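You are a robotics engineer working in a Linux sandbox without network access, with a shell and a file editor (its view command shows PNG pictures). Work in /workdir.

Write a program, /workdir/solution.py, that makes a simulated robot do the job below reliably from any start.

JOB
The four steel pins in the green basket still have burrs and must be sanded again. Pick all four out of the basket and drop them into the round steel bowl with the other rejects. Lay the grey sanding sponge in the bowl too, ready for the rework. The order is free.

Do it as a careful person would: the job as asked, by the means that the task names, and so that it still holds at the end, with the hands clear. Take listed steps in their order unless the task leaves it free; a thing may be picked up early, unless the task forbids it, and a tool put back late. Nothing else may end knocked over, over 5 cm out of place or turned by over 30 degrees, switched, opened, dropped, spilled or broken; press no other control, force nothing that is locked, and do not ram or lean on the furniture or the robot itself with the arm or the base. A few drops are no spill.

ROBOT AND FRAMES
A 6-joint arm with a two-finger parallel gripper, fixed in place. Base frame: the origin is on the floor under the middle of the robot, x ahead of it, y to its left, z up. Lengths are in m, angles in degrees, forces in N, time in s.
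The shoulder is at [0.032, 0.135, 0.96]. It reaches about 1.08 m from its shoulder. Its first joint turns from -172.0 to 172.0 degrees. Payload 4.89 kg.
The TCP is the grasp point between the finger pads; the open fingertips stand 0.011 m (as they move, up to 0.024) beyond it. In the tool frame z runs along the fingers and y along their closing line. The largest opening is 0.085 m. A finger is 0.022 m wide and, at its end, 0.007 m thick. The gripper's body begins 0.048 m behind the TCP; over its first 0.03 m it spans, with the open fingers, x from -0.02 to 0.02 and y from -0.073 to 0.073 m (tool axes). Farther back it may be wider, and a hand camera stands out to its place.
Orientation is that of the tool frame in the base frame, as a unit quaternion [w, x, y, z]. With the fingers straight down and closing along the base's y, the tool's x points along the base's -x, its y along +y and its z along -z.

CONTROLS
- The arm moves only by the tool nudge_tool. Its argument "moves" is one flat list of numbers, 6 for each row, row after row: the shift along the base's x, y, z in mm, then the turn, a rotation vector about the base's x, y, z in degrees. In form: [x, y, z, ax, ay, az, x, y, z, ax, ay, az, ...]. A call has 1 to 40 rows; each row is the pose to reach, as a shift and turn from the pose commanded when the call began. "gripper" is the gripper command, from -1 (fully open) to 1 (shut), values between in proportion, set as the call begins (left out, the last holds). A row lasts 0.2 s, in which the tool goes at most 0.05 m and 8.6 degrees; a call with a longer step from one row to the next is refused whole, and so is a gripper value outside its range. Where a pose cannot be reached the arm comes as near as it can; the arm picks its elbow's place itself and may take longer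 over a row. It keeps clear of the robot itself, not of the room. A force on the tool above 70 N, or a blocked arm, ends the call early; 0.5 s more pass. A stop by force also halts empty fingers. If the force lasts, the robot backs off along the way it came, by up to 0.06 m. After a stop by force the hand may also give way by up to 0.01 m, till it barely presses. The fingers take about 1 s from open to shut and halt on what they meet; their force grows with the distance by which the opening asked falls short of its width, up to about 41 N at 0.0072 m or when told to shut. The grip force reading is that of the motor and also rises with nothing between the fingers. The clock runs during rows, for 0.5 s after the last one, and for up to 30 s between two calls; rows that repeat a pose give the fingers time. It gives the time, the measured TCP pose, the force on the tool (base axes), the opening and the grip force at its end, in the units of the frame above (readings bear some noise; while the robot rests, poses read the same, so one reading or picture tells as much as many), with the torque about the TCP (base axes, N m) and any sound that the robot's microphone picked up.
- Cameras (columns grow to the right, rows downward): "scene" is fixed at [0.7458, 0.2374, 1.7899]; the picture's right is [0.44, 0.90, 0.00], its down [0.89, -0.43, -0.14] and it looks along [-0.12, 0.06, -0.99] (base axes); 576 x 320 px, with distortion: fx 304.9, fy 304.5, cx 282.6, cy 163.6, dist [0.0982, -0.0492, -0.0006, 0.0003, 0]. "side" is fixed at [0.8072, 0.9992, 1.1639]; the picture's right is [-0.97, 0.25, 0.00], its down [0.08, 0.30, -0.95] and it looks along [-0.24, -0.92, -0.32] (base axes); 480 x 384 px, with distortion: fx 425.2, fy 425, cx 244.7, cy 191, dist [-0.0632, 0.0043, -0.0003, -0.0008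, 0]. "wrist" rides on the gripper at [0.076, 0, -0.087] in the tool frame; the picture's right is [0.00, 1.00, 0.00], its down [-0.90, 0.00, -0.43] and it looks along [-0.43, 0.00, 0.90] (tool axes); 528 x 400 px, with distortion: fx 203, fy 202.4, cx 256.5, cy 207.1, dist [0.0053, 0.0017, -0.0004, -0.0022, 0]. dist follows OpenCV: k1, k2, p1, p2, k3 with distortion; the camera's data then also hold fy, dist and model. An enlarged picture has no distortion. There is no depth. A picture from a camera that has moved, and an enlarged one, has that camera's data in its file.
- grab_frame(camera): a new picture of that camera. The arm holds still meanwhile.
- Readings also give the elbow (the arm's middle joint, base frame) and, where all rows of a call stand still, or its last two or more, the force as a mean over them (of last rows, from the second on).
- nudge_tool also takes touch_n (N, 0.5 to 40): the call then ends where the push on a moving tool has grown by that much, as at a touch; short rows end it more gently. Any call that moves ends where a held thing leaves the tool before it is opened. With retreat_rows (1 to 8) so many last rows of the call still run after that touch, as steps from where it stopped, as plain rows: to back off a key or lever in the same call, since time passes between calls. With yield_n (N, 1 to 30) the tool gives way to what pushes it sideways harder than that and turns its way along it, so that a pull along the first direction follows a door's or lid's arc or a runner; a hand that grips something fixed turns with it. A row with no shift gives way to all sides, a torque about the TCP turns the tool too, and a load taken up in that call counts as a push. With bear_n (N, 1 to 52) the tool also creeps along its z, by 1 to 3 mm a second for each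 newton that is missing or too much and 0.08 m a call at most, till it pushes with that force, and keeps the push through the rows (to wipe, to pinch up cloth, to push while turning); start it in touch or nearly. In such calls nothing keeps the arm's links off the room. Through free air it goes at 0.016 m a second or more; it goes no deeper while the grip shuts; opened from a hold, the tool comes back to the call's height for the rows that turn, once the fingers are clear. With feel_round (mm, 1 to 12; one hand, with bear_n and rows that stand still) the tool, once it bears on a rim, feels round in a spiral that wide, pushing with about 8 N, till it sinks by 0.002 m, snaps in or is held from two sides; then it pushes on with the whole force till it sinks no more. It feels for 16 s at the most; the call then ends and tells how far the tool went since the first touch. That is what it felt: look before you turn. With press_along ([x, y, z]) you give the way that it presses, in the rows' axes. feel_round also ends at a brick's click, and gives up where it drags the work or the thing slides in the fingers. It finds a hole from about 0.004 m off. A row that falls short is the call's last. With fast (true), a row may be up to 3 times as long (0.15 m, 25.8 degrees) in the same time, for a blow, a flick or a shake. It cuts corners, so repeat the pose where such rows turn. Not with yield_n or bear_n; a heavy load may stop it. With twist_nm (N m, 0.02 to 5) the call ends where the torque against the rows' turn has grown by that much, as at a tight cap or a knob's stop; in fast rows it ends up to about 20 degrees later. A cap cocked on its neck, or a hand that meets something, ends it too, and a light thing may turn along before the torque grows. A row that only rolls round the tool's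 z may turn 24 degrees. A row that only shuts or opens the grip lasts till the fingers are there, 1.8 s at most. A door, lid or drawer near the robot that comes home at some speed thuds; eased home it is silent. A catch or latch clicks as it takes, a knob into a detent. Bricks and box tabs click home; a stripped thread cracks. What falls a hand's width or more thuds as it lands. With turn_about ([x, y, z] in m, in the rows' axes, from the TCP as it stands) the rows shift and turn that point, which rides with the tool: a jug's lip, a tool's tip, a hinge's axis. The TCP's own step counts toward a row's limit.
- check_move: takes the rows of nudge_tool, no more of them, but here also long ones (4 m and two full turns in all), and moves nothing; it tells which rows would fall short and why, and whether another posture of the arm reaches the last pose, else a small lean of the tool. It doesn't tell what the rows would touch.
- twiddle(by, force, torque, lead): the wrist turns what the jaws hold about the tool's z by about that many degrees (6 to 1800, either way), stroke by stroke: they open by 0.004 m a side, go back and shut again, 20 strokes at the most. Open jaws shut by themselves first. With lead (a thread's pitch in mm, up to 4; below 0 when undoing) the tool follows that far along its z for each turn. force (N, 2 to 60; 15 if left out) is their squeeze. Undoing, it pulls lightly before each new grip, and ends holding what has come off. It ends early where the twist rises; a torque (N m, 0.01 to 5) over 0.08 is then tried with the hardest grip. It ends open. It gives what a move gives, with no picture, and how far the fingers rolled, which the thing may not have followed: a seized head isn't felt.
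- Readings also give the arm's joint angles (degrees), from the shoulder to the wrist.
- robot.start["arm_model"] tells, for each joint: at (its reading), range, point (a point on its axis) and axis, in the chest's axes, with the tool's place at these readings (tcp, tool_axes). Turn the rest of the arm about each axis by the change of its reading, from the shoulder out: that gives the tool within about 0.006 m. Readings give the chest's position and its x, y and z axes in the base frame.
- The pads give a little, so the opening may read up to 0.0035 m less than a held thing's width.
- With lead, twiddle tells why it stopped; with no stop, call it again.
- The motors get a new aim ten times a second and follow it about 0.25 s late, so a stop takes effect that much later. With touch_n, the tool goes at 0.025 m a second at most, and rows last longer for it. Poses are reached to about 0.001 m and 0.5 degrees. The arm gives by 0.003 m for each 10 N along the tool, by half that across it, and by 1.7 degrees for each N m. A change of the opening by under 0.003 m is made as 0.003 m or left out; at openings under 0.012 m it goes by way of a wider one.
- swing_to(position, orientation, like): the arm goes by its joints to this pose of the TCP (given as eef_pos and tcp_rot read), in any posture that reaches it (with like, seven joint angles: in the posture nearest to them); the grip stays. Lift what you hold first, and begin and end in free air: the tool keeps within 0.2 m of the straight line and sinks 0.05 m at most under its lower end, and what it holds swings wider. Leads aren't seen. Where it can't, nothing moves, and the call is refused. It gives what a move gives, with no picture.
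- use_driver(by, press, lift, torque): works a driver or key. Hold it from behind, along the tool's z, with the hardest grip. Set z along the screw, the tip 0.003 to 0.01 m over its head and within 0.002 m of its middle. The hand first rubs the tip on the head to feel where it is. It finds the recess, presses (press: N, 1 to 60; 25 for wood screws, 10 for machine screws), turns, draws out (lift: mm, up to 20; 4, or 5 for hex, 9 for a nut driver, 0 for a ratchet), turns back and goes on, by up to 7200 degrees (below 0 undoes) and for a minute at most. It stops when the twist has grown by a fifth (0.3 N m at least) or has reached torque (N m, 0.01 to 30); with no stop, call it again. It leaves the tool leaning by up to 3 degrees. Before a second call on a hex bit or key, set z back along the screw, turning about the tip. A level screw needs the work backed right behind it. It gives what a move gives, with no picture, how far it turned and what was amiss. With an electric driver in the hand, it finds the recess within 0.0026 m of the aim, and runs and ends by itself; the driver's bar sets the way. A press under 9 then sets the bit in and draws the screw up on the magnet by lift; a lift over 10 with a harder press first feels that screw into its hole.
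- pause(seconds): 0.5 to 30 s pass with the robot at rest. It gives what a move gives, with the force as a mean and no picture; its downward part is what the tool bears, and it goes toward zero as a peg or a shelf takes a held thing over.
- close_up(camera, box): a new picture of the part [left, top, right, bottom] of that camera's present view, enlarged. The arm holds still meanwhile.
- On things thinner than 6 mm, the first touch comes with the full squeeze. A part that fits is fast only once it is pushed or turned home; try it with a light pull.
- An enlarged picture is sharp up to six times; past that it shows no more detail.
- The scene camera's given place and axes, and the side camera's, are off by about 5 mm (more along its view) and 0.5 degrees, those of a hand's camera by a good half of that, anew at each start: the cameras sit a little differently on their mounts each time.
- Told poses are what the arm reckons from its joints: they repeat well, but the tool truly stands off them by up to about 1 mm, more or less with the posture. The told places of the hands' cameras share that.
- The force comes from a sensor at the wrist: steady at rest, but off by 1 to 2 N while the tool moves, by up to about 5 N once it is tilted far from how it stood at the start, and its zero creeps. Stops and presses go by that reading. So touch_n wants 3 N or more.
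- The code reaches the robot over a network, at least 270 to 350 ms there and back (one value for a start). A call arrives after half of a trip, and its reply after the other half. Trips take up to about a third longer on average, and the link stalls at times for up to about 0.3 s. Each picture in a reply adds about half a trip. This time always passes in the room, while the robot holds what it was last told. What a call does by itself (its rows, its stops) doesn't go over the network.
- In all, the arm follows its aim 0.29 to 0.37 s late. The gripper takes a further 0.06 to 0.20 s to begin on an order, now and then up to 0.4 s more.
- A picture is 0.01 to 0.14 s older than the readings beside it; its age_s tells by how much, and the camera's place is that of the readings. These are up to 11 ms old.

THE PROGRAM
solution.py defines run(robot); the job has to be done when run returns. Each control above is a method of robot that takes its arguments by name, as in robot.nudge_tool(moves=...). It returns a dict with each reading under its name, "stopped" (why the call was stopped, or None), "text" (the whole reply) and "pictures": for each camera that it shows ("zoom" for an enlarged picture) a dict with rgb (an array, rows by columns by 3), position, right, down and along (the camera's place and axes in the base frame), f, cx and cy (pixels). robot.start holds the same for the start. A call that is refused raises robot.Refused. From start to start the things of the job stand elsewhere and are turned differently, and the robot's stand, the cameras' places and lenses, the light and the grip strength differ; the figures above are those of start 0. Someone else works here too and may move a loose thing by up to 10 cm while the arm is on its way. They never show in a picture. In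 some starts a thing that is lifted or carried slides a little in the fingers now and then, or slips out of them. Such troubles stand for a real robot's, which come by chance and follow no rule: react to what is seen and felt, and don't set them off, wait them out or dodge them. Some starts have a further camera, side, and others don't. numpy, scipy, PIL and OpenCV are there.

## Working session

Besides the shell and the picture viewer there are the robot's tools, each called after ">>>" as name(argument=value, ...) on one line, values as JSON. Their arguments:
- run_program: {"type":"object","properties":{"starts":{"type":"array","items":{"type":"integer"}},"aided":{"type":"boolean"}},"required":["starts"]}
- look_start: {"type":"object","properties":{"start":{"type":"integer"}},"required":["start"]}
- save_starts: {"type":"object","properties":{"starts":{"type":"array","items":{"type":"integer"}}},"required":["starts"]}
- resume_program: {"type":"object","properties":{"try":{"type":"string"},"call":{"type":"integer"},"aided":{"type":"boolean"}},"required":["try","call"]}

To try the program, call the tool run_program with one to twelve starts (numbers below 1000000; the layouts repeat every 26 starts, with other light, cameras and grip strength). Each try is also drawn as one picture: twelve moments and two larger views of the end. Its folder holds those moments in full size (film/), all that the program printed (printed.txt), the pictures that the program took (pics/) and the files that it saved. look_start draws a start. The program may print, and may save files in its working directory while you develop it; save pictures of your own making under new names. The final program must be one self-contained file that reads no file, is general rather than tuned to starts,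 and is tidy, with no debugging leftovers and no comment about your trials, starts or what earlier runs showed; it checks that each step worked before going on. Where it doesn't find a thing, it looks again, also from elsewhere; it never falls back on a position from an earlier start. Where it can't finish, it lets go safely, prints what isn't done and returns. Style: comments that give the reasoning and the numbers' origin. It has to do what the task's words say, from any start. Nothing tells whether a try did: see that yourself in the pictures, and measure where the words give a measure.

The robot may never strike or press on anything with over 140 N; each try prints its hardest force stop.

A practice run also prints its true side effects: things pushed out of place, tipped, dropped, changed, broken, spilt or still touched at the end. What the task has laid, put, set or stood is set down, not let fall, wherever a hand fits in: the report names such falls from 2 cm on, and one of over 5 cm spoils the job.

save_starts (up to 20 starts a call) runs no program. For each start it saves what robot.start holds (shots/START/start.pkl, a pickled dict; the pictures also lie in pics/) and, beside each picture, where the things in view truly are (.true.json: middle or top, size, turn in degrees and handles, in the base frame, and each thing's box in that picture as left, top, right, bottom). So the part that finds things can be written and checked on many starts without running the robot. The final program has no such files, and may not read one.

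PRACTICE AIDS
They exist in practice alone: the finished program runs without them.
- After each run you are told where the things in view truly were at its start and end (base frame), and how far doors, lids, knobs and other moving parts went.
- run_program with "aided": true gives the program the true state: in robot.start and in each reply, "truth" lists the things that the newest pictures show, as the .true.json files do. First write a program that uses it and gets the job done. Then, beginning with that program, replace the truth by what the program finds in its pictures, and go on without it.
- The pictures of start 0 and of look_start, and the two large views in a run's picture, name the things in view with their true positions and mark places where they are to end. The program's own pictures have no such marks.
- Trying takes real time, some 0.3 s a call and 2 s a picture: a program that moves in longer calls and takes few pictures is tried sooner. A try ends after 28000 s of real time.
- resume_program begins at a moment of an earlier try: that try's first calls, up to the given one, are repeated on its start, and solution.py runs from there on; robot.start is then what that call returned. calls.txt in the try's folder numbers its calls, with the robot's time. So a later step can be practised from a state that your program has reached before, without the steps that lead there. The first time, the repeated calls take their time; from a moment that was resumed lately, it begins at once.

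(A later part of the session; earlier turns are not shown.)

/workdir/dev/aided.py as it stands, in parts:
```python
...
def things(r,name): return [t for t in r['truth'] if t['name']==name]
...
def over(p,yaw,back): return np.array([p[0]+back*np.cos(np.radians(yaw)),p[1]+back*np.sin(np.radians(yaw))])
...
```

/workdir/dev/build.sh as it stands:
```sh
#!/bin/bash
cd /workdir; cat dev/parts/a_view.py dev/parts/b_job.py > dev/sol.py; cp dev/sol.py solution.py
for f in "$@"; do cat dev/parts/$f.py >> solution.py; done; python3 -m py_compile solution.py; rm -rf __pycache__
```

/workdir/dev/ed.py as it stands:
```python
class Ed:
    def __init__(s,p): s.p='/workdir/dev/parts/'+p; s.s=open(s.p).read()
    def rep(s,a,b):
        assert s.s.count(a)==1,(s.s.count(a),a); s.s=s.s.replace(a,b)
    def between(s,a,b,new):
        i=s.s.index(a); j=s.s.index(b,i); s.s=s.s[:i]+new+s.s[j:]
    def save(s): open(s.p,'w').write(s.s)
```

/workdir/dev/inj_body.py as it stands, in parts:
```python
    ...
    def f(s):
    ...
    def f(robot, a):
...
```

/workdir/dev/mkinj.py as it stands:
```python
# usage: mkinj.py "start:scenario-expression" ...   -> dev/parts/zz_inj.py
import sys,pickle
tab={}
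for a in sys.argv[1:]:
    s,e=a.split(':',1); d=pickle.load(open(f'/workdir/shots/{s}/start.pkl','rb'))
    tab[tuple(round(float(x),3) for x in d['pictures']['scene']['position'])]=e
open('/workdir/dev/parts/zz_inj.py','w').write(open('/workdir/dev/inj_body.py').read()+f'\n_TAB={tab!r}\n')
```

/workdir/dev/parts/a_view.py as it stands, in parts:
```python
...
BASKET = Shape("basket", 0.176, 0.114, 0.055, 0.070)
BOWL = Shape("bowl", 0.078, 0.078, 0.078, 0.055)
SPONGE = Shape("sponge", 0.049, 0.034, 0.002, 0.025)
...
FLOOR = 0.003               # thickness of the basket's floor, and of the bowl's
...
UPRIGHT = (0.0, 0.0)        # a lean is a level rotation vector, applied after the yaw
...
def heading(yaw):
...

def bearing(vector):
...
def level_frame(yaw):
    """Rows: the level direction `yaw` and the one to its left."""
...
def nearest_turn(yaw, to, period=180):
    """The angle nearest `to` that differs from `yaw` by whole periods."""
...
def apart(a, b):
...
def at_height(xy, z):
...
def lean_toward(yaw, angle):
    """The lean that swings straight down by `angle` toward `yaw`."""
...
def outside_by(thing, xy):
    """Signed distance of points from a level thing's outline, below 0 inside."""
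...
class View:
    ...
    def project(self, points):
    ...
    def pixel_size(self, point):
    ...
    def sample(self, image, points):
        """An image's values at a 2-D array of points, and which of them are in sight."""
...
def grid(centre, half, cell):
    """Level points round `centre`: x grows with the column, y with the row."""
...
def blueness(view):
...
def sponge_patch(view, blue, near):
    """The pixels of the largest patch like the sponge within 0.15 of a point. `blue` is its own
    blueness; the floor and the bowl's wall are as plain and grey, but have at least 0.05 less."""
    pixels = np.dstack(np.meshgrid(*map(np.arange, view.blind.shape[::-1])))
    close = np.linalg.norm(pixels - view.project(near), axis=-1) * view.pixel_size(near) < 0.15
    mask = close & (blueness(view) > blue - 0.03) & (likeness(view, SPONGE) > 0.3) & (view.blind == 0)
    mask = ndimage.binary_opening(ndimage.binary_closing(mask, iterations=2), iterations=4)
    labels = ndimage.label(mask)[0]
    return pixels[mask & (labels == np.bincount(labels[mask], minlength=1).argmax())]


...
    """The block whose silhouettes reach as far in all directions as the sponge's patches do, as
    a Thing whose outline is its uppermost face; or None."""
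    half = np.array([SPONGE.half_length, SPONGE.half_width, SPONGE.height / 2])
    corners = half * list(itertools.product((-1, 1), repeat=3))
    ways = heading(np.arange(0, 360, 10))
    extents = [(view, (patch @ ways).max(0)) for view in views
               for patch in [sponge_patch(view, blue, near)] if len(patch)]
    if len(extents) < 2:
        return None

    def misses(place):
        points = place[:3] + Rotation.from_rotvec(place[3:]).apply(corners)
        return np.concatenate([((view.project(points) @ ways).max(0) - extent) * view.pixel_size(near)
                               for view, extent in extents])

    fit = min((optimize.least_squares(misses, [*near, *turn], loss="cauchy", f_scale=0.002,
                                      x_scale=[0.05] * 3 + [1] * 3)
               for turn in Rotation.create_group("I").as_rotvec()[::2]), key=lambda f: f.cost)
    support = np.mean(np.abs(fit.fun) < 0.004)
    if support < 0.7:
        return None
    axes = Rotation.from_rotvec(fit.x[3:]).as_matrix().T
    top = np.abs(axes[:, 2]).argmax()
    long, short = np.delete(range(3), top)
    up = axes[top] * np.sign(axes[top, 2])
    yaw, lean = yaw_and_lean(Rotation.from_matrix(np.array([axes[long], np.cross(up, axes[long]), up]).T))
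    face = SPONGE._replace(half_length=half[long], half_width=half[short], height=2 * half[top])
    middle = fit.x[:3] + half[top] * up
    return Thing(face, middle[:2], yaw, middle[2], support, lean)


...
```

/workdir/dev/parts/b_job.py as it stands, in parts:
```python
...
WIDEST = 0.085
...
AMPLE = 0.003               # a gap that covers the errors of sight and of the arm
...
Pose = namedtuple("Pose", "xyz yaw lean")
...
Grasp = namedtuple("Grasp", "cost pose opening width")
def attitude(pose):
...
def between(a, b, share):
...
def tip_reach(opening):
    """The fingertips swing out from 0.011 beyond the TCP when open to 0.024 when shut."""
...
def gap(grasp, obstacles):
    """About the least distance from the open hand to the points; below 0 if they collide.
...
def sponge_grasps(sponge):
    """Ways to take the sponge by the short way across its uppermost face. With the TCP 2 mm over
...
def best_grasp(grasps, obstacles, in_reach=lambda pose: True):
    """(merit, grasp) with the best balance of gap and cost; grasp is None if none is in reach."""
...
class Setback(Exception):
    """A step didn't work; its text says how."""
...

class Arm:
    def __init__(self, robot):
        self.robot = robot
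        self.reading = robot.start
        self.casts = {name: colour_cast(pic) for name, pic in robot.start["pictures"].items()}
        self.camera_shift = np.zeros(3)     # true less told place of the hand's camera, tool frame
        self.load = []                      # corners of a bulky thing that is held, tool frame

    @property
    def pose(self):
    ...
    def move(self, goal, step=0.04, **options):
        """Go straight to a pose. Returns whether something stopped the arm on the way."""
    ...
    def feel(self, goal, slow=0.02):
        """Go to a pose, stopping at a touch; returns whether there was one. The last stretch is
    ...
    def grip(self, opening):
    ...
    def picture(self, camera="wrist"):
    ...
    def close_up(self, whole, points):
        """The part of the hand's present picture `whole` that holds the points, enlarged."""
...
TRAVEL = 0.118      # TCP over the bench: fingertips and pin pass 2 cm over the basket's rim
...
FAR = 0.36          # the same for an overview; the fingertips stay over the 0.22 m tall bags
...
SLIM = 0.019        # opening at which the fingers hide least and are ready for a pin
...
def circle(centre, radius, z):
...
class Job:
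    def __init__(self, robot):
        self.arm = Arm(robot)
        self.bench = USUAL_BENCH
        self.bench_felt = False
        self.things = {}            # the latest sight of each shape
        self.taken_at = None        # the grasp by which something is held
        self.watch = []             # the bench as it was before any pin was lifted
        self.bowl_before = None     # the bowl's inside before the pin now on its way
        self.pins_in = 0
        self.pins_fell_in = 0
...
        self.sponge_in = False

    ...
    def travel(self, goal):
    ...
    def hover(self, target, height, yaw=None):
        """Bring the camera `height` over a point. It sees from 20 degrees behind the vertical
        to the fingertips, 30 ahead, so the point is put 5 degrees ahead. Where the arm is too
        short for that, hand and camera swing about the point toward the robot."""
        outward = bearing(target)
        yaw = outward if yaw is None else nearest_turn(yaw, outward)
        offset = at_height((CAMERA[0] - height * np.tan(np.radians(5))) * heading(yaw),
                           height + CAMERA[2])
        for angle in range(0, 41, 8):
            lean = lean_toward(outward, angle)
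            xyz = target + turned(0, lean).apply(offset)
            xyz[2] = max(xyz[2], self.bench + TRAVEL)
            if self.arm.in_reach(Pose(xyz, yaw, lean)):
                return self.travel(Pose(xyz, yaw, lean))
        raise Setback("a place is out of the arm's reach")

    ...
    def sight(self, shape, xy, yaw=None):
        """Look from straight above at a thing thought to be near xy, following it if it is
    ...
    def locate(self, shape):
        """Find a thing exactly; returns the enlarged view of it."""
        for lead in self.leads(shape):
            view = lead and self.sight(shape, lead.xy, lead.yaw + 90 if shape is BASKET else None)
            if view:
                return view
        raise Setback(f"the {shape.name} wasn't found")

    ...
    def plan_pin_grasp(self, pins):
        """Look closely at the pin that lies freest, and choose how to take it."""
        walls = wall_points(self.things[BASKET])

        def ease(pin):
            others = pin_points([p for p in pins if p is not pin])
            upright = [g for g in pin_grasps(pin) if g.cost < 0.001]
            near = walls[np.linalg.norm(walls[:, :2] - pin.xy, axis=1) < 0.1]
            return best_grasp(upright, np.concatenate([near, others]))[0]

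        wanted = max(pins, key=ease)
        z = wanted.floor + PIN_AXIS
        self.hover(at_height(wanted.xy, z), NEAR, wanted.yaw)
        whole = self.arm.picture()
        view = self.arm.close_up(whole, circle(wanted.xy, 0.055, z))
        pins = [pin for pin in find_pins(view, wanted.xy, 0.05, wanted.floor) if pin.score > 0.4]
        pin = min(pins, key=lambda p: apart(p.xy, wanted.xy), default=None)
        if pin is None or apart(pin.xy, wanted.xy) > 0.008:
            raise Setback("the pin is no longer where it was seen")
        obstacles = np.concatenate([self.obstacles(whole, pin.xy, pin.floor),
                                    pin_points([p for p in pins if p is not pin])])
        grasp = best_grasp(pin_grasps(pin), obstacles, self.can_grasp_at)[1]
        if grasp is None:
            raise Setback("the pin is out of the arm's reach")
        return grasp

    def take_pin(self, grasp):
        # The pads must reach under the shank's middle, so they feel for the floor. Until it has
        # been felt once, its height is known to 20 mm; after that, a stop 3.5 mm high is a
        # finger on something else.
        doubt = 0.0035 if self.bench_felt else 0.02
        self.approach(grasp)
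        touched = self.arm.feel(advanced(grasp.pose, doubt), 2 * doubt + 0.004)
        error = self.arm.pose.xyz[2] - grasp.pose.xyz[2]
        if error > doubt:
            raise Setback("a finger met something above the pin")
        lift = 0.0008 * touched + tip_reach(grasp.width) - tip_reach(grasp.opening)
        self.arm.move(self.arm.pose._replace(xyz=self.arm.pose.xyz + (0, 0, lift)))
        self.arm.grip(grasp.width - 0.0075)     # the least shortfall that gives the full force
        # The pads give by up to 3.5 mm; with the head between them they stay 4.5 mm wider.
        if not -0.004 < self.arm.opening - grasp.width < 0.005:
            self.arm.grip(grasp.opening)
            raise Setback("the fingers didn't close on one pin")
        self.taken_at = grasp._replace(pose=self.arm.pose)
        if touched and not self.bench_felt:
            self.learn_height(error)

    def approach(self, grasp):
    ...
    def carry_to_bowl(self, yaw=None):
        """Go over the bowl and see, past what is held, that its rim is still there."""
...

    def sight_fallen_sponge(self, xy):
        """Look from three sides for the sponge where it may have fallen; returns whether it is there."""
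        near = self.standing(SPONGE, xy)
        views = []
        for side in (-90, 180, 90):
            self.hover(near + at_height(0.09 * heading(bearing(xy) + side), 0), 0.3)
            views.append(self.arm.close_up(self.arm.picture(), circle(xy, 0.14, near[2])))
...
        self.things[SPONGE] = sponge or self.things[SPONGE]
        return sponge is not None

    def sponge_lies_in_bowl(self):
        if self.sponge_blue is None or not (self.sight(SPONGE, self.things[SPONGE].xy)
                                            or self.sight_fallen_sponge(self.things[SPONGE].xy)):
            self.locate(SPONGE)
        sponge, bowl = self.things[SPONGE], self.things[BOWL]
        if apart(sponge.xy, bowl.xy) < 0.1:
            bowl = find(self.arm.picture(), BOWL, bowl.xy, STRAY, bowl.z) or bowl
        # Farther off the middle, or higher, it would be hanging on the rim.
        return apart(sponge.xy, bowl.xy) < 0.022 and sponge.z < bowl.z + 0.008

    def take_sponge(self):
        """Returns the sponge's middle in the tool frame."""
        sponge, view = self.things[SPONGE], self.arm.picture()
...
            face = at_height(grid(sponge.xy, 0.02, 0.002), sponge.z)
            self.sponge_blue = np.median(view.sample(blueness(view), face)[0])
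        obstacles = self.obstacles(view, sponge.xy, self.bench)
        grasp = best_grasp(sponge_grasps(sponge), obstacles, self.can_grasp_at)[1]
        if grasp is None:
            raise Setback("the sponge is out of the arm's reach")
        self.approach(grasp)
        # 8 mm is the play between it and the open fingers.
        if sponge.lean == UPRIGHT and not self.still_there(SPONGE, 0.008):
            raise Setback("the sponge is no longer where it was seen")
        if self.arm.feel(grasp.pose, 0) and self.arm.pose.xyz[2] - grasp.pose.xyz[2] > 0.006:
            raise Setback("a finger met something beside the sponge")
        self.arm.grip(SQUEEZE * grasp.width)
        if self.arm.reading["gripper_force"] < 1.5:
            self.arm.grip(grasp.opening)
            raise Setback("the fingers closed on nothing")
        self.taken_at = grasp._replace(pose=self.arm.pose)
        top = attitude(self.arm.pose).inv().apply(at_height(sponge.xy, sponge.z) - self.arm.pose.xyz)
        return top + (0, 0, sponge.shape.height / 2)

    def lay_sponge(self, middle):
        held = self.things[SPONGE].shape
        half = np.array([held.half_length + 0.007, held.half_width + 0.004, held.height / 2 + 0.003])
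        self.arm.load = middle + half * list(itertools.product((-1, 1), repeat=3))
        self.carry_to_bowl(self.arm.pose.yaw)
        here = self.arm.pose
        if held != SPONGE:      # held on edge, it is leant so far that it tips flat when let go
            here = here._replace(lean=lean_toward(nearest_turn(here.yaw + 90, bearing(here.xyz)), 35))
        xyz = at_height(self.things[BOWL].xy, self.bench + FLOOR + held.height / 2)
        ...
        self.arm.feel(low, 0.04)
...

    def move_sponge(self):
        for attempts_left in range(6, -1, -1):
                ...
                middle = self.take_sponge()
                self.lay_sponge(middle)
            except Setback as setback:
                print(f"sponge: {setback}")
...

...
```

View /tmp/m.png

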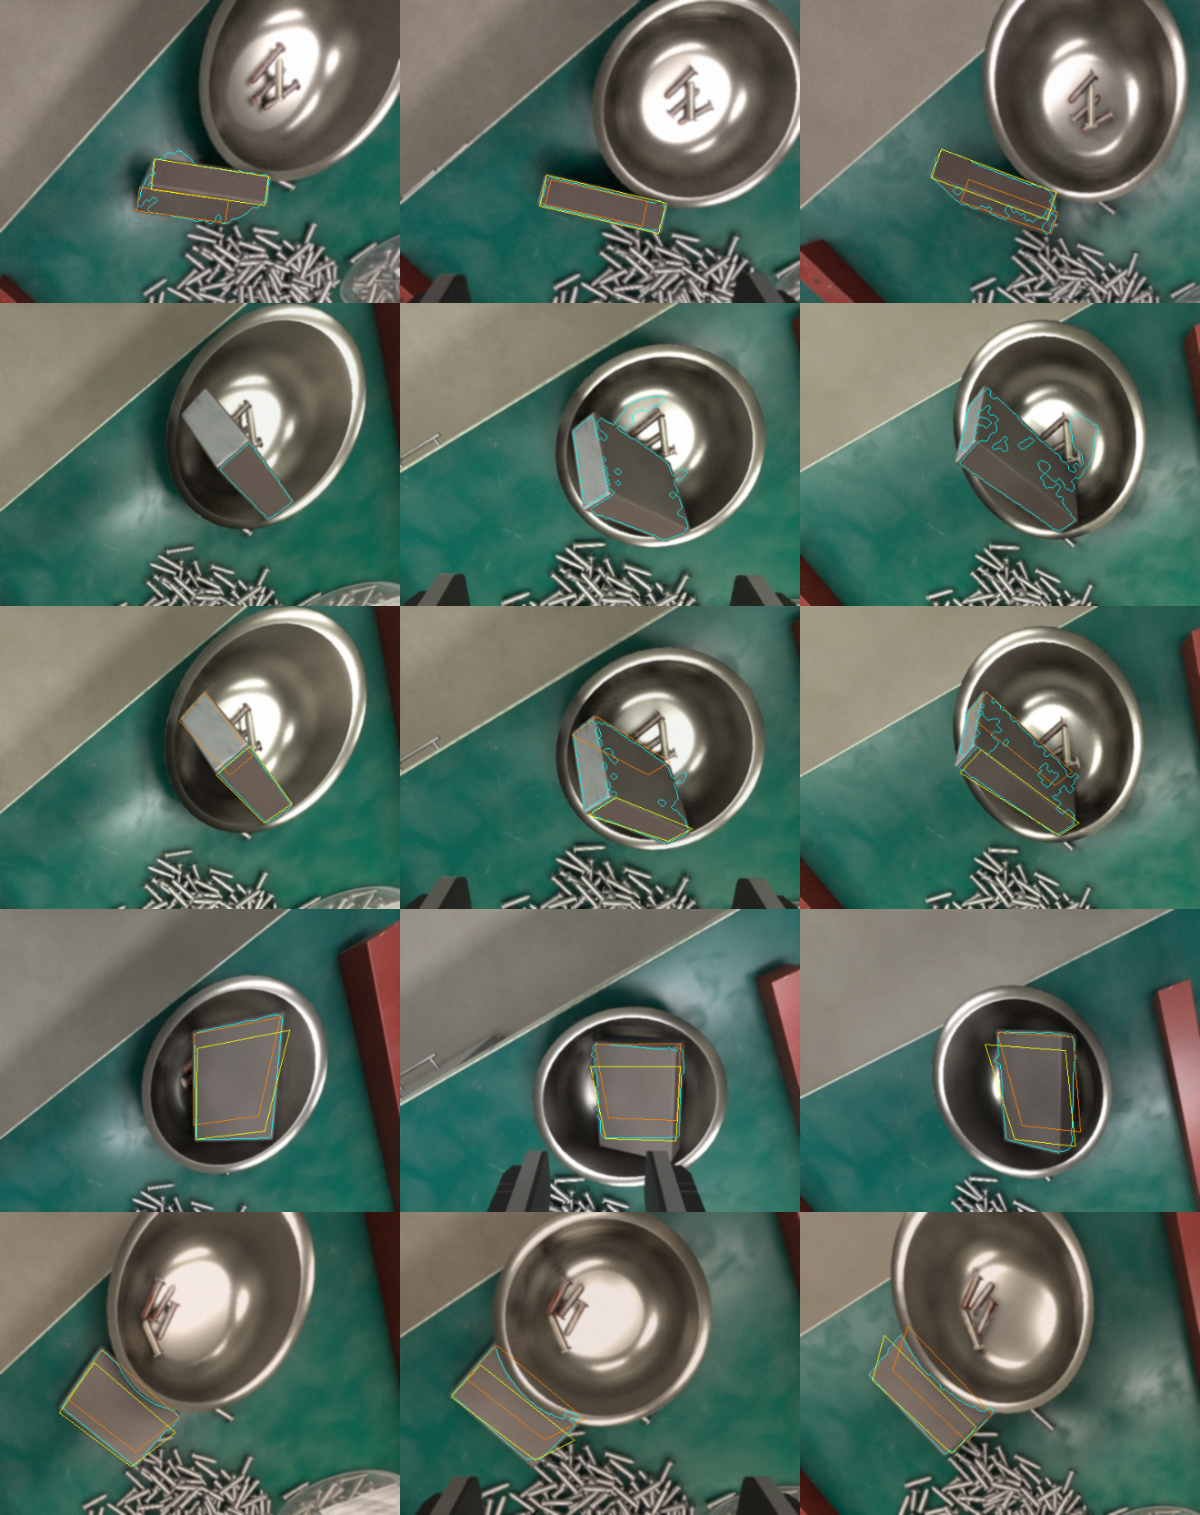

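```bash
cd /workdir/dev && cat > /tmp/e.py <<'E'
import sys; sys.path.insert(0,'/workdir/dev')
from ed import Ed
e=Ed('a_view.py')
e.rep("ndimage.binary_closing(mask, iterations=2), iterations=4)","ndimage.binary_closing(mask, iterations=3), iterations=6)")
e.between("def find_fallen_sponge(","    axes = Rotation.from_rotvec(fit.x",'''def find_fallen_sponge(views, blue, near):
    """The block whose silhouettes reach as far in all directions as the sponge's patches do, as
    a Thing whose outline is its uppermost face; or None. `near` is a point on the bench."""
    half = np.array([SPONGE.half_length, SPONGE.half_width, SPONGE.height / 2])
    corners = half * list(itertools.product((-1, 1), repeat=3))
    ways = heading(np.arange(0, 360, 10))
    patches = [(view, sponge_patch(view, blue, near)) for view in views]
    extents = [(view, (patch @ ways).max(0)) for view, patch in patches if len(patch)]
    if len(extents) < 2:
        return None

    def misses(place):
        points = place[:3] + Rotation.from_rotvec(place[3:]).apply(corners)
        points[:, 2] += max(near[2] - points[:, 2].min(), 0)        # it can't sink into the bench
        return np.concatenate([((view.project(points) @ ways).max(0) - extent) * view.pixel_size(near)
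                               for view, extent in extents])

    # The fit is begun from 30 evenly spread attitudes, and heeds stray parts of a patch little.
    fit = min((optimize.least_squares(misses, [*near[:2], near[2] + 0.06, *turn], loss="cauchy",
                                      f_scale=0.002, x_scale=[0.05] * 3 + [1] * 3)
               for turn in Rotation.create_group("I").as_rotvec()[::2]), key=lambda f: f.cost)
    support = np.mean(np.abs(fit.fun) < 0.004)
    if support < 0.6:
        return None
''')
e.rep('''    middle = fit.x[:3] + half[top] * up
''','''    middle = fit.x[:3] + half[top] * up
    middle[2] += max(near[2] - fit.x[2] + half @ np.abs(axes[:, 2]), 0)
''')
e.save()

e=Ed('b_job.py')
e.rep('''class Arm:
''','''class OutOfReach(Setback):
    """The arm is too short for a place."""


class Arm:
''')
e.rep('''raise Setback("a place is out of the arm's reach")''','''raise OutOfReach("a place is out of the arm's reach")''')
e.rep('''            view = lead and self.sight(shape, lead.xy, lead.yaw + 90 if shape is BASKET else None)
            if view:
                return view
''','''            with contextlib.suppress(OutOfReach):
                view = lead and self.sight(shape, lead.xy, lead.yaw + 90 if shape is BASKET else None)
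                if view:
                    return view
''')
e.rep("        self.sponge_blue = None     # its colour, noted before it is first taken\n","        self.sponge_blue = None     # its colour and place, noted before it is first taken\n        self.sponge_place = None\n")
e.between("    def sight_fallen_sponge(","    def sponge_lies_in_bowl(",'''    def sight_fallen_sponge(self, xy):
        """Look from several sides for the sponge near xy; returns whether it is there."""
        near = at_height(xy, self.bench)
        views = []
        for offset in np.array([(0, -0.1), (-0.04, 0), (0, 0.1), (0.05, 0)]) @ level_frame(bearing(xy)):
            self.hover(near + at_height(offset, 0), FAR)
            views.append(self.arm.close_up(self.arm.picture(), circle(xy, 0.15, self.bench + 0.03)))
        sponge = find_fallen_sponge(views, self.sponge_blue, near)
        self.things[SPONGE] = sponge or self.things[SPONGE]
        return sponge is not None

''')
e.between("    def take_sponge(self):","        self.approach(grasp)\n        # 8 mm",'''    def draw_sponge_clear(self, obstacles):
        """Press the fingertips on the sponge and draw it 4 cm away from what is nearest to it."""
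        sponge = self.things[SPONGE]
        away = heading(bearing(sponge.xy - min(obstacles[:, :2], key=lambda xy: apart(xy, sponge.xy))))
        pressed = Pose(at_height(sponge.xy + 0.01 * away, sponge.z - 0.015 + tip_reach(SLIM)),
                       nearest_turn(sponge.yaw, bearing(sponge.xy)), UPRIGHT)
        self.approach(Grasp(0, pressed, SLIM, 0))
        self.arm.feel(pressed, 0)
        self.arm.move(self.arm.pose._replace(xyz=self.arm.pose.xyz + at_height(0.04 * away, 0)), 0.01)

    def take_sponge(self):
        """Returns the sponge's middle in the tool frame."""
        sponge, view = self.things[SPONGE], self.arm.picture()
        if self.sponge_blue is None:
            face = at_height(grid(sponge.xy, 0.02, 0.002), sponge.z)
            self.sponge_blue, self.sponge_place = np.median(view.sample(blueness(view), face)[0]), sponge
        obstacles = self.obstacles(view, sponge.xy, self.bench)
        grasp = best_grasp(sponge_grasps(sponge), obstacles, self.can_grasp_at)[1]
        if grasp is None:
            raise OutOfReach("the sponge is out of the arm's reach")
        if gap(grasp, obstacles) < -AMPLE and outside_by(self.things[BOWL], sponge.xy) > 0:
            self.draw_sponge_clear(obstacles)
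            raise Setback("there was no room for a finger beside the sponge")
''')
e.between("    def lay_sponge(self, middle):","    def move_sponge(self):",'''    def set_sponge_down(self, middle, place, hand, opening):
        """Lower the held sponge by feel, its middle toward `place`, the hand turned as in `hand`."""
        low = hand._replace(xyz=place - attitude(hand).apply(middle))
        self.travel(low._replace(xyz=at_height(low.xyz[:2], self.bench + TRAVEL)))
        # In the bowl its corners meet the wall, or its underside the pins, about 2 cm early.
        self.arm.feel(low, 0.04)
        if self.arm.pose.xyz[2] - low.xyz[2] > 0.045:
            raise Setback("the sponge met something on its way down")
        self.arm.grip(opening)
        self.taken_at = None

    def tip_sponge_flat(self, middle):
        """A sponge held on edge goes back to its first place, leant past the 20 degrees at which
        it tips over."""
        first = self.sponge_place
        hand = Pose(None, nearest_turn(first.yaw, bearing(first.xy)), UPRIGHT)
        down = nearest_turn(hand.yaw + 90, bearing(first.xy))
        place = at_height(first.xy + 0.014 * heading(down), self.bench + 0.025)
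        self.set_sponge_down(middle, place, hand._replace(lean=lean_toward(down, 35)), WIDEST)

    def lay_sponge(self, middle):
        self.arm.load = middle + list(itertools.product((-0.056, 0.056), (-0.038, 0.038), (-0.016, 0.016)))
        self.carry_to_bowl(self.arm.pose.yaw)
        place = at_height(self.things[BOWL].xy, self.bench + FLOOR + SPONGE.height / 2)
        self.set_sponge_down(middle, place, self.arm.pose, 0.078)   # wider wouldn't fit in the bowl

''')
e.rep('''                self.lay_sponge(middle)
''','''                if self.things[SPONGE].shape == SPONGE:
                    self.lay_sponge(middle)
                else:
                    self.tip_sponge_flat(middle)
''')
e.rep('''raise Setback("the pin is out of the arm's reach")''','''raise OutOfReach("the pin is out of the arm's reach")''')
e.save()
E
python3 /tmp/e.py && python3 mkinj.py "9:one_pin(),slip('sponge',1,0.82)" "10:one_pin(),slip('sponge',1,0.58)" "12:one_pin(),slip('sponge',1,0.52)" "13:one_pin(),slip('sponge',1,0.63)" "14:one_pin(),slip('sponge',1,0.76)" && ./build.sh z_log zz_inj && echo ok
cat > ssum.sh <<'E'
#!/bin/bash
cd /workdir; for r in runs/$1*; do echo "== $r"; sed -n '/INJ drop/,$p' $r/notes.txt | grep -E "PRINT|fallen|best_grasp \(|lies_in|still_there F|find \('sponge', \(" | sed -E 's/np.float64//g; s/array//g; s/([0-9]\.[0-9]{3})[0-9]+/\1/g; s/[()]//g; s/  +/ /g' | cut -c1-150 | head -${2:-14}; done
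E
chmod +x ssum.sh
```

```text
ok
```

>>> run_program(starts=[9,10,12,13,14], aided=true)

```text
start 9: the program ran to its end; ended at 210 s after 130 calls; force stops 0; side effects: none; picture: runs/018_start9/film.png
truly, at the start (base frame, m): finished pin middle [0.674, 0.519, 0.787], turned 53.0 degrees; steel bowl middle [0.725, 0.244, 0.809], turned -45.0 degrees; finished pin middle [0.674, 0.551, 0.787], turned -104.0 degrees; finished pin middle [0.633, 0.576, 0.787], turned 30.0 degrees; finished pin middle [0.648, 0.602, 0.787], turned -47.0 degrees; sanding sponge middle [0.903, 0.094, 0.793]; rejected pin middle [0.713, 0.236, 0.788], turned -37.0 degrees
truly, at the end (base frame, m): finished pin middle [0.674, 0.519, 0.787], turned 53.0 degrees; steel bowl middle [0.717, 0.237, 0.809], turned -28.0 degrees; finished pin middle [0.724, 0.229, 0.788], turned -176.0 degrees; finished pin middle [0.633, 0.576, 0.787], turned 30.0 degrees; finished pin middle [0.648, 0.602, 0.787], turned -47.0 degrees; sanding sponge middle [0.717, 0.237, 0.815]; rough pin middle [0.806, 0.277, 0.784], turned -111.0 degrees; rough pin middle [0.843, 0.22, 0.784], turned 107.0 degrees; rough pin middle [0.859, 0.213, 0.788], turned -108.0 degrees; rough pin middle [0.868, 0.206, 0.784], turned -101.0 degrees; rough pin middle [0.865, 0.249, 0.784], turned 36.0 degrees; rough pin middle [0.87, 0.229, 0.784], turned 13.0 degrees; rough pin middle [0.858, 0.276, 0.784], turned 81.0 degrees; rough pin middle [0.874, 0.261, 0.793], turned 75.0 degrees; rough pin middle [0.882, 0.234, 0.795], turned -120.0 degrees; rough pin middle [0.877, 0.247, 0.784], turned 45.0 degrees
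truly, parts that move: on-off key slides from 0 (shut) to 2 (open) mm: -0 at the start, -0 to -0 on the way, -0 at the end
INJECTED: one_pin(),slip('sponge',1,0.82)
sponge: injected
done: the pins and the sponge are in the bowl

start 10: the program ran to its end; ended at 569 s after 362 calls; force stops 0; side effects: none; picture: runs/018_start10/film.png
truly, at the start (base frame, m): finished pin middle [0.674, 0.448, 0.787], turned 53.0 degrees; steel bowl middle [0.725, 0.173, 0.809], turned -45.0 degrees; finished pin middle [0.674, 0.48, 0.787], turned -104.0 degrees; finished pin middle [0.633, 0.506, 0.787], turned 30.0 degrees; finished pin middle [0.648, 0.531, 0.787], turned -47.0 degrees; sanding sponge middle [0.903, 0.023, 0.793]; on-off key middle [0.297, 0.606, 0.817], slid to -0.0 (shut 0.0, open 0.002); tare key middle [0.267, 0.627, 0.817], slid to -0.0 (shut 0.0, open 0.002); parts scale middle [0.286, 0.692, 0.802], turned -35.0 degrees; green basket middle [0.655, 0.493, 0.817], turned -51.0 degrees
truly, at the end (base frame, m): finished pin middle [0.674, 0.448, 0.787], turned 53.0 degrees; steel bowl middle [0.725, 0.173, 0.809], turned -45.0 degrees; finished pin middle [0.724, 0.175, 0.795], turned -170.0 degrees; finished pin middle [0.633, 0.506, 0.787], turned 30.0 degrees; finished pin middle [0.648, 0.531, 0.787], turned -47.0 degrees; sanding sponge middle [0.822, 0.117, 0.798]; rejected pin middle [0.712, 0.165, 0.788], turned -36.0 degrees; rejected pin middle [0.726, 0.172, 0.788], turned 140.0 degrees; rejected pin middle [0.735, 0.184, 0.788], turned -52.0 degrees; rough pin middle [0.806, 0.206, 0.784], turned -111.0 degrees; rough pin middle [0.862, 0.141, 0.787], turned -111.0 degrees; rough pin middle [0.869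, 0.135, 0.784], turned -101.0 degrees; rough pin middle [0.87, 0.158, 0.784], turned 13.0 degrees; rough pin middle [0.865, 0.178, 0.784], turned 36.0 degrees; rough pin middle [0.882, 0.163, 0.795], turned -119.0 degrees; rough pin middle [0.859, 0.205, 0.784], turned 81.0 degrees
truly, parts that move: on-off key slides from 0 (shut) to 2 (open) mm: -0 at the start, -0 to -0 on the way, -0 at the end; tare key slides from 0 (shut) to 2 (open) mm: -0 at the start, -0 to -0 on the way, -0 at the end
INJECTED: one_pin(),slip('sponge',1,0.58)
sponge: injected
sponge: the fingers closed on nothing
sponge: the sponge wasn't found
sponge: the sponge wasn't found
sponge: the sponge wasn't found
sponge: the sponge wasn't found
not done: the sponge isn't in the bowl

start 12: the program ran to its end; ended at 364 s after 253 calls; force stops 0; side effects: none; picture: runs/018_start12/film.png
truly, at the start (base frame, m): finished pin middle [0.639, 0.483, 0.787], turned 53.0 degrees; steel bowl middle [0.689, 0.209, 0.809], turned -45.0 degrees; finished pin middle [0.639, 0.515, 0.787], turned -104.0 degrees; finished pin middle [0.598, 0.541, 0.787], turned 30.0 degrees; finished pin middle [0.612, 0.566, 0.787], turned -47.0 degrees; sanding sponge middle [0.868, 0.059, 0.793]
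truly, at the end (base frame, m): finished pin middle [0.639, 0.483, 0.787], turned 53.0 degrees; steel bowl middle [0.689, 0.209, 0.809], turned -45.0 degrees; finished pin middle [0.687, 0.209, 0.794], turned -166.0 degrees; finished pin middle [0.598, 0.541, 0.787], turned 30.0 degrees; finished pin middle [0.612, 0.566, 0.787], turned -47.0 degrees; sanding sponge middle [0.689, 0.21, 0.814]; rough pin middle [0.815, 0.187, 0.784], turned 102.0 degrees; rough pin middle [0.828, 0.175, 0.788], turned -103.0 degrees; rough pin middle [0.823, 0.241, 0.784], turned 81.0 degrees; rough pin middle [0.83, 0.214, 0.784], turned 36.0 degrees; rough pin middle [0.834, 0.193, 0.784], turned 13.0 degrees; rough pin middle [0.834, 0.17, 0.784], turned -101.0 degrees; rough pin middle [0.839, 0.226, 0.793], turned 75.0 degrees; rough pin middle [0.847, 0.198, 0.794], turned -120.0 degrees; rough pin middle [0.841, 0.211, 0.784], turned 45.0 degrees; rough pin middle [0.855, 0.194, 0.795], turned -124.0 degrees
truly, parts that move: on-off key slides from 0 (shut) to 2 (open) mm: -0 at the start, -0 to -0 on the way, -0 at the end; tare key slides from 0 (shut) to 2 (open) mm: -0 at the start, -0 to -0 on the way, -0 at the end
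INJECTED: one_pin(),slip('sponge',1,0.52)
sponge: injected
sponge: there was no room for a finger beside the sponge
sponge: the sponge wasn't found
sponge: the sponge wasn't found
sponge: there was no room for a finger beside the sponge
done: the pins and the sponge are in the bowl

start 13: the program ran to its end; ended at 209 s after 139 calls; force stops 0; side effects: none; picture: runs/018_start13/film.png
truly, at the start (base frame, m): finished pin middle [0.71, 0.554, 0.787], turned 53.0 degrees; steel bowl middle [0.76, 0.279, 0.809], turned -45.0 degrees; finished pin middle [0.71, 0.586, 0.787], turned -104.0 degrees; finished pin middle [0.668, 0.612, 0.787], turned 30.0 degrees; finished pin middle [0.683, 0.637, 0.787], turned -47.0 degrees; sanding sponge middle [0.938, 0.129, 0.793]; green basket middle [0.691, 0.599, 0.817], turned -51.0 degrees; rejected pin middle [0.748, 0.271, 0.788], turned -37.0 degrees
truly, at the end (base frame, m): finished pin middle [0.71, 0.554, 0.787], turned 53.0 degrees; steel bowl middle [0.76, 0.279, 0.809], turned -45.0 degrees; finished pin middle [0.758, 0.275, 0.795], turned -155.0 degrees; finished pin middle [0.668, 0.612, 0.787], turned 30.0 degrees; finished pin middle [0.683, 0.637, 0.787], turned -47.0 degrees; sanding sponge middle [0.76, 0.279, 0.814]; rough pin middle [0.842, 0.312, 0.784], turned -111.0 degrees; rough pin middle [0.886, 0.256, 0.784], turned 99.0 degrees; rough pin middle [0.898, 0.246, 0.788], turned -102.0 degrees
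truly, parts that move: on-off key slides from 0 (shut) to 2 (open) mm: -0 at the start, -0 to -0 on the way, -0 at the end
INJECTED: one_pin(),slip('sponge',1,0.63)
sponge: injected
done: the pins and the sponge are in the bowl

start 14: the program ran to its end; ended at 224 s after 134 calls; force stops 0; side effects: none; picture: runs/018_start14/film.png
truly, at the start (base frame, m): finished pin middle [0.674, 0.519, 0.787], turned 53.0 degrees; steel bowl middle [0.725, 0.244, 0.809], turned -45.0 degrees; finished pin middle [0.674, 0.55, 0.787], turned -104.0 degrees; finished pin middle [0.633, 0.576, 0.787], turned 30.0 degrees; finished pin middle [0.648, 0.601, 0.787], turned -47.0 degrees; sanding sponge middle [0.903, 0.094, 0.793]; on-off key middle [0.297, 0.677, 0.817], slid to -0.0 (shut 0.0, open 0.002); tare key middle [0.267, 0.698, 0.817], slid to -0.0 (shut 0.0, open 0.002); green basket middle [0.655, 0.564, 0.817], turned -51.0 degrees; parts scale middle [0.286, 0.763, 0.802], turned -35.0 degrees
truly, at the end (base frame, m): finished pin middle [0.674, 0.519, 0.787], turned 53.0 degrees; steel bowl middle [0.731, 0.252, 0.809], turned -61.0 degrees; finished pin middle [0.747, 0.266, 0.788], turned 165.0 degrees; finished pin middle [0.633, 0.576, 0.787], turned 30.0 degrees; finished pin middle [0.648, 0.601, 0.787], turned -47.0 degrees; sanding sponge middle [0.732, 0.252, 0.814]; rough pin middle [0.806, 0.276, 0.784], turned -111.0 degrees; rough pin middle [0.843, 0.22, 0.784], turned 107.0 degrees; rough pin middle [0.859, 0.212, 0.788], turned -108.0 degrees; rough pin middle [0.859, 0.276, 0.784], turned 81.0 degrees; rough pin middle [0.865, 0.249, 0.784], turned 36.0 degrees; rough pin middle [0.868, 0.206, 0.784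], turned -101.0 degrees; rough pin middle [0.87, 0.228, 0.784], turned 13.0 degrees; rough pin middle [0.874, 0.261, 0.793], turned 75.0 degrees; rough pin middle [0.882, 0.233, 0.795], turned -120.0 degrees; rough pin middle [0.877, 0.246, 0.784], turned 45.0 degrees
truly, parts that move: on-off key slides from 0 (shut) to 2 (open) mm: -0 at the start, -0 to -0 on the way, -0 at the end; tare key slides from 0 (shut) to 2 (open) mm: -0 at the start, -0 to -0 on the way, -0 at the end
INJECTED: one_pin(),slip('sponge',1,0.76)
sponge: injected
done: the pins and the sponge are in the bowl
```

```bash
cd /workdir && dev/ssum.sh 018
```

```text
== runs/018_start10
PRINT sponge: injected
 find_fallen_sponge 0.068, [0.803, 0.113], 79, 0.848, 0.82, [ -4., -23.]
 sponge_lies_in_bowl False, [0.803, 0.113], 79.140, 0.848, 0.819, -4.459, -23.248
 best_grasp -0.000, 0.003, [0.802 , 0.093, 0.851], 79, [ -4.459, -23.248], 0.035
PRINT sponge: the fingers closed on nothing
 find_fallen_sponge None
 find 'sponge', [0.817, 0.112], 79, 0.805, 0.83
 find 'sponge', [0.816, 0.113], 79, 0.807, 0.82
PRINT sponge: the sponge wasn't found
 find_fallen_sponge None
 find 'sponge', [0.817, 0.112], 79, 0.805, 0.86
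 find 'sponge', [0.816, 0.113 ], 79, 0.808, 0.82
PRINT sponge: the sponge wasn't found
 find_fallen_sponge None
== runs/018_start12
PRINT sponge: injected
 find_fallen_sponge 0.068, [0.757, 0.154], 67, 0.844, 0.61, [-14., -34.]
 sponge_lies_in_bowl False, [0.757, 0.154], 66.615, 0.844, 0.611, -13.670, -34.047
 best_grasp -0.011, 0.0, [0.756, 0.155, 0.846], 67, [-11.178, -27.839], 0.042
PRINT sponge: there was no room for a finger beside the sponge
 find_fallen_sponge None
PRINT sponge: the sponge wasn't found
 find_fallen_sponge None
PRINT sponge: the sponge wasn't found
 find_fallen_sponge 0.025, [0.775, 0.150], 68, 0.807, 0.6, [-0., -0.]
 sponge_lies_in_bowl False, [0.775, 0.150], 67.781, 0.806, 0.604, -0.007, -0.018
 best_grasp -0.013, 0.0, [0.775, 0.150, 0.809 ], 68, [-0.007, -0.018], 0.085
PRINT sponge: there was no room for a finger beside the sponge
 find 'sponge', [0.802, 0.128], 59, 0.810, 0.83
== runs/018_start13
PRINT sponge: injected
 find_fallen_sponge 0.068, [0.841, 0.229], 80, 0.849, 0.69, [ -3., -16.]
 sponge_lies_in_bowl False, [0.841, 0.229], 79.519, 0.849, 0.687, -3.044, -16.457
 best_grasp -0.004, 0.003, [0.840, 0.209, 0.852 ], 80, [ -3.044, -16.457], 0.035
 find 'sponge', [0.960, 0.116], 71, 0.804, 1.0
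 find 'sponge', [0.960, 0.116], 71, 0.804, 1.0
 sponge_lies_in_bowl False, [0.960, 0.116], 70.483, 0.805, 0.991, 0.0, 0.0
 best_grasp 0.001, 0.001, [0.959, 0.116, 0.807], 70, [ 0.724 , -5.956], 0.085
 find 'sponge', [0.760, 0.278], 70, 0.824, 1.0
 sponge_lies_in_bowl np.True_, [0.760, 0.278], 70.411, 0.826, 1.0, 0.0, 0.0
PRINT done: the pins and the sponge are in the bowl
== runs/018_start14
PRINT sponge: injected
 find_fallen_sponge 0.068, [0.764 , 0.237], -121, 0.863, 0.79, [-15., 31.]
 sponge_lies_in_bowl False, [0.764 , 0.237], -121.055, 0.863, 0.791, -14.925, 31.377
 best_grasp 0.001, 0.001, [0.764, 0.237, 0.865], 59, [-11.105, 21.361], 0.042
 find 'sponge', [0.884, 0.089], 69, 0.803, 1.0
 sponge_lies_in_bowl False, [0.885 , 0.090], 68.551, 0.805, 1.0, 0.0, 0.0
 best_grasp 0.003, 0.0, [0.885 , 0.090, 0.807], 69, [0., 0.], 0.085
 still_there False
 find 'sponge', [0.732, 0.251], 69, 0.824, 1.0
 sponge_lies_in_bowl np.True_, [0.732, 0.251], 69.222, 0.826, 0.983, 0.0, 0.0
PRINT done: the pins and the sponge are in the bowl
== runs/018_start9
PRINT sponge: injected
 find_fallen_sponge 0.068, [0.718, 0.201], -10, 0.848, 0.89, [33., -6.]
 sponge_lies_in_bowl False, [0.718, 0.201], -9.549, 0.848, 0.888, 32.789, -5.645
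 best_grasp -0.002, 0.001, [0.718, 0.203, 0.851], -10, [29.565 , -5.090], 0.035
 find 'sponge', [0.883, 0.099], 76, 0.805, 1.0
 sponge_lies_in_bowl False, [0.883, 0.099], 75.768, 0.806, 1.0, 0.0, 0.0
 best_grasp 0.003, 0.0, [0.883, 0.099, 0.808], 76, [0., 0.], 0.085
 still_there False
 find 'sponge', [0.717 , 0.237], 75, 0.825, 0.98
 sponge_lies_in_bowl np.True_, [0.717 , 0.237], 75.285, 0.827, 1.0, 0.0, 0.0
PRINT done: the pins and the sponge are in the bowl
```

```bash
cd /workdir && sed -i 's/if support < 0.6:/if support < 0.0:/' dev/sol.py && python3 dev/t8.py 018_start10 018_start10:1 018_start12 018_start12:1 018_start13; sed -n '/best_grasp (-0.000/,+7p' runs/018_start10/notes.txt | cut -c1-160
```

```text
018_start10 (np.float64(0.068), array([0.804, 0.114]), np.float64(0.848), 79, array([ -4., -23.]), np.float64(0.82)) 1.3
018_start10:1 (np.float64(0.068), array([0.803, 0.12 ]), np.float64(0.842), -100, array([ -7., -38.]), np.float64(0.53)) 1.2
018_start12 (np.float64(0.068), array([0.758, 0.155]), np.float64(0.845), 67, array([-14., -34.]), np.float64(0.61)) 1.2
018_start12:1 (np.float64(0.025), array([0.775, 0.152]), np.float64(0.81), 69, array([-2., -5.]), np.float64(0.54)) 1.1
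018_start13 (np.float64(0.068), array([0.842, 0.229]), np.float64(0.849), 80, array([ -3., -16.]), np.float64(0.69)) 1.2
   best_grasp (-0.0006, 0.0036, array([0.802 , 0.0936, 0.8512]), 79, array([ -4.4598, -23.2485]), np.float64(0.035))
90 144.8 15 {} [0.7816, 0.0975, 0.8988] [0.6, 0.0, -1.0] 0.0851 0.0  []
91 146.8 1 {'gripper': 0.17647058823529405} [0.7816, 0.0975, 0.8988] [0.6, 0.1, -0.6] 0.0347 0.0  []
92 150.7 14 {'touch_n': 5} [0.802, 0.0935, 0.8514] [0.7, -0.1, -1.2] 0.0347 0.0  []
93 152.4 1 {'gripper': 0.5529411764705883} [0.8019, 0.0936, 0.8514] [0.6, -0.2, -1.3] 0.0193 0.6  []
94 154.6 1 {'gripper': 0.17647058823529405} [0.8018, 0.0936, 0.8514] [0.6, -0.3, -1.4] 0.0353 0.1  []
PRINT sponge: the fingers closed on nothing
96 157.2 6 {} [0.7815, 0.0978, 0.8989] [0.4, -0.2, -1.2] 0.0353 0.0  []
```

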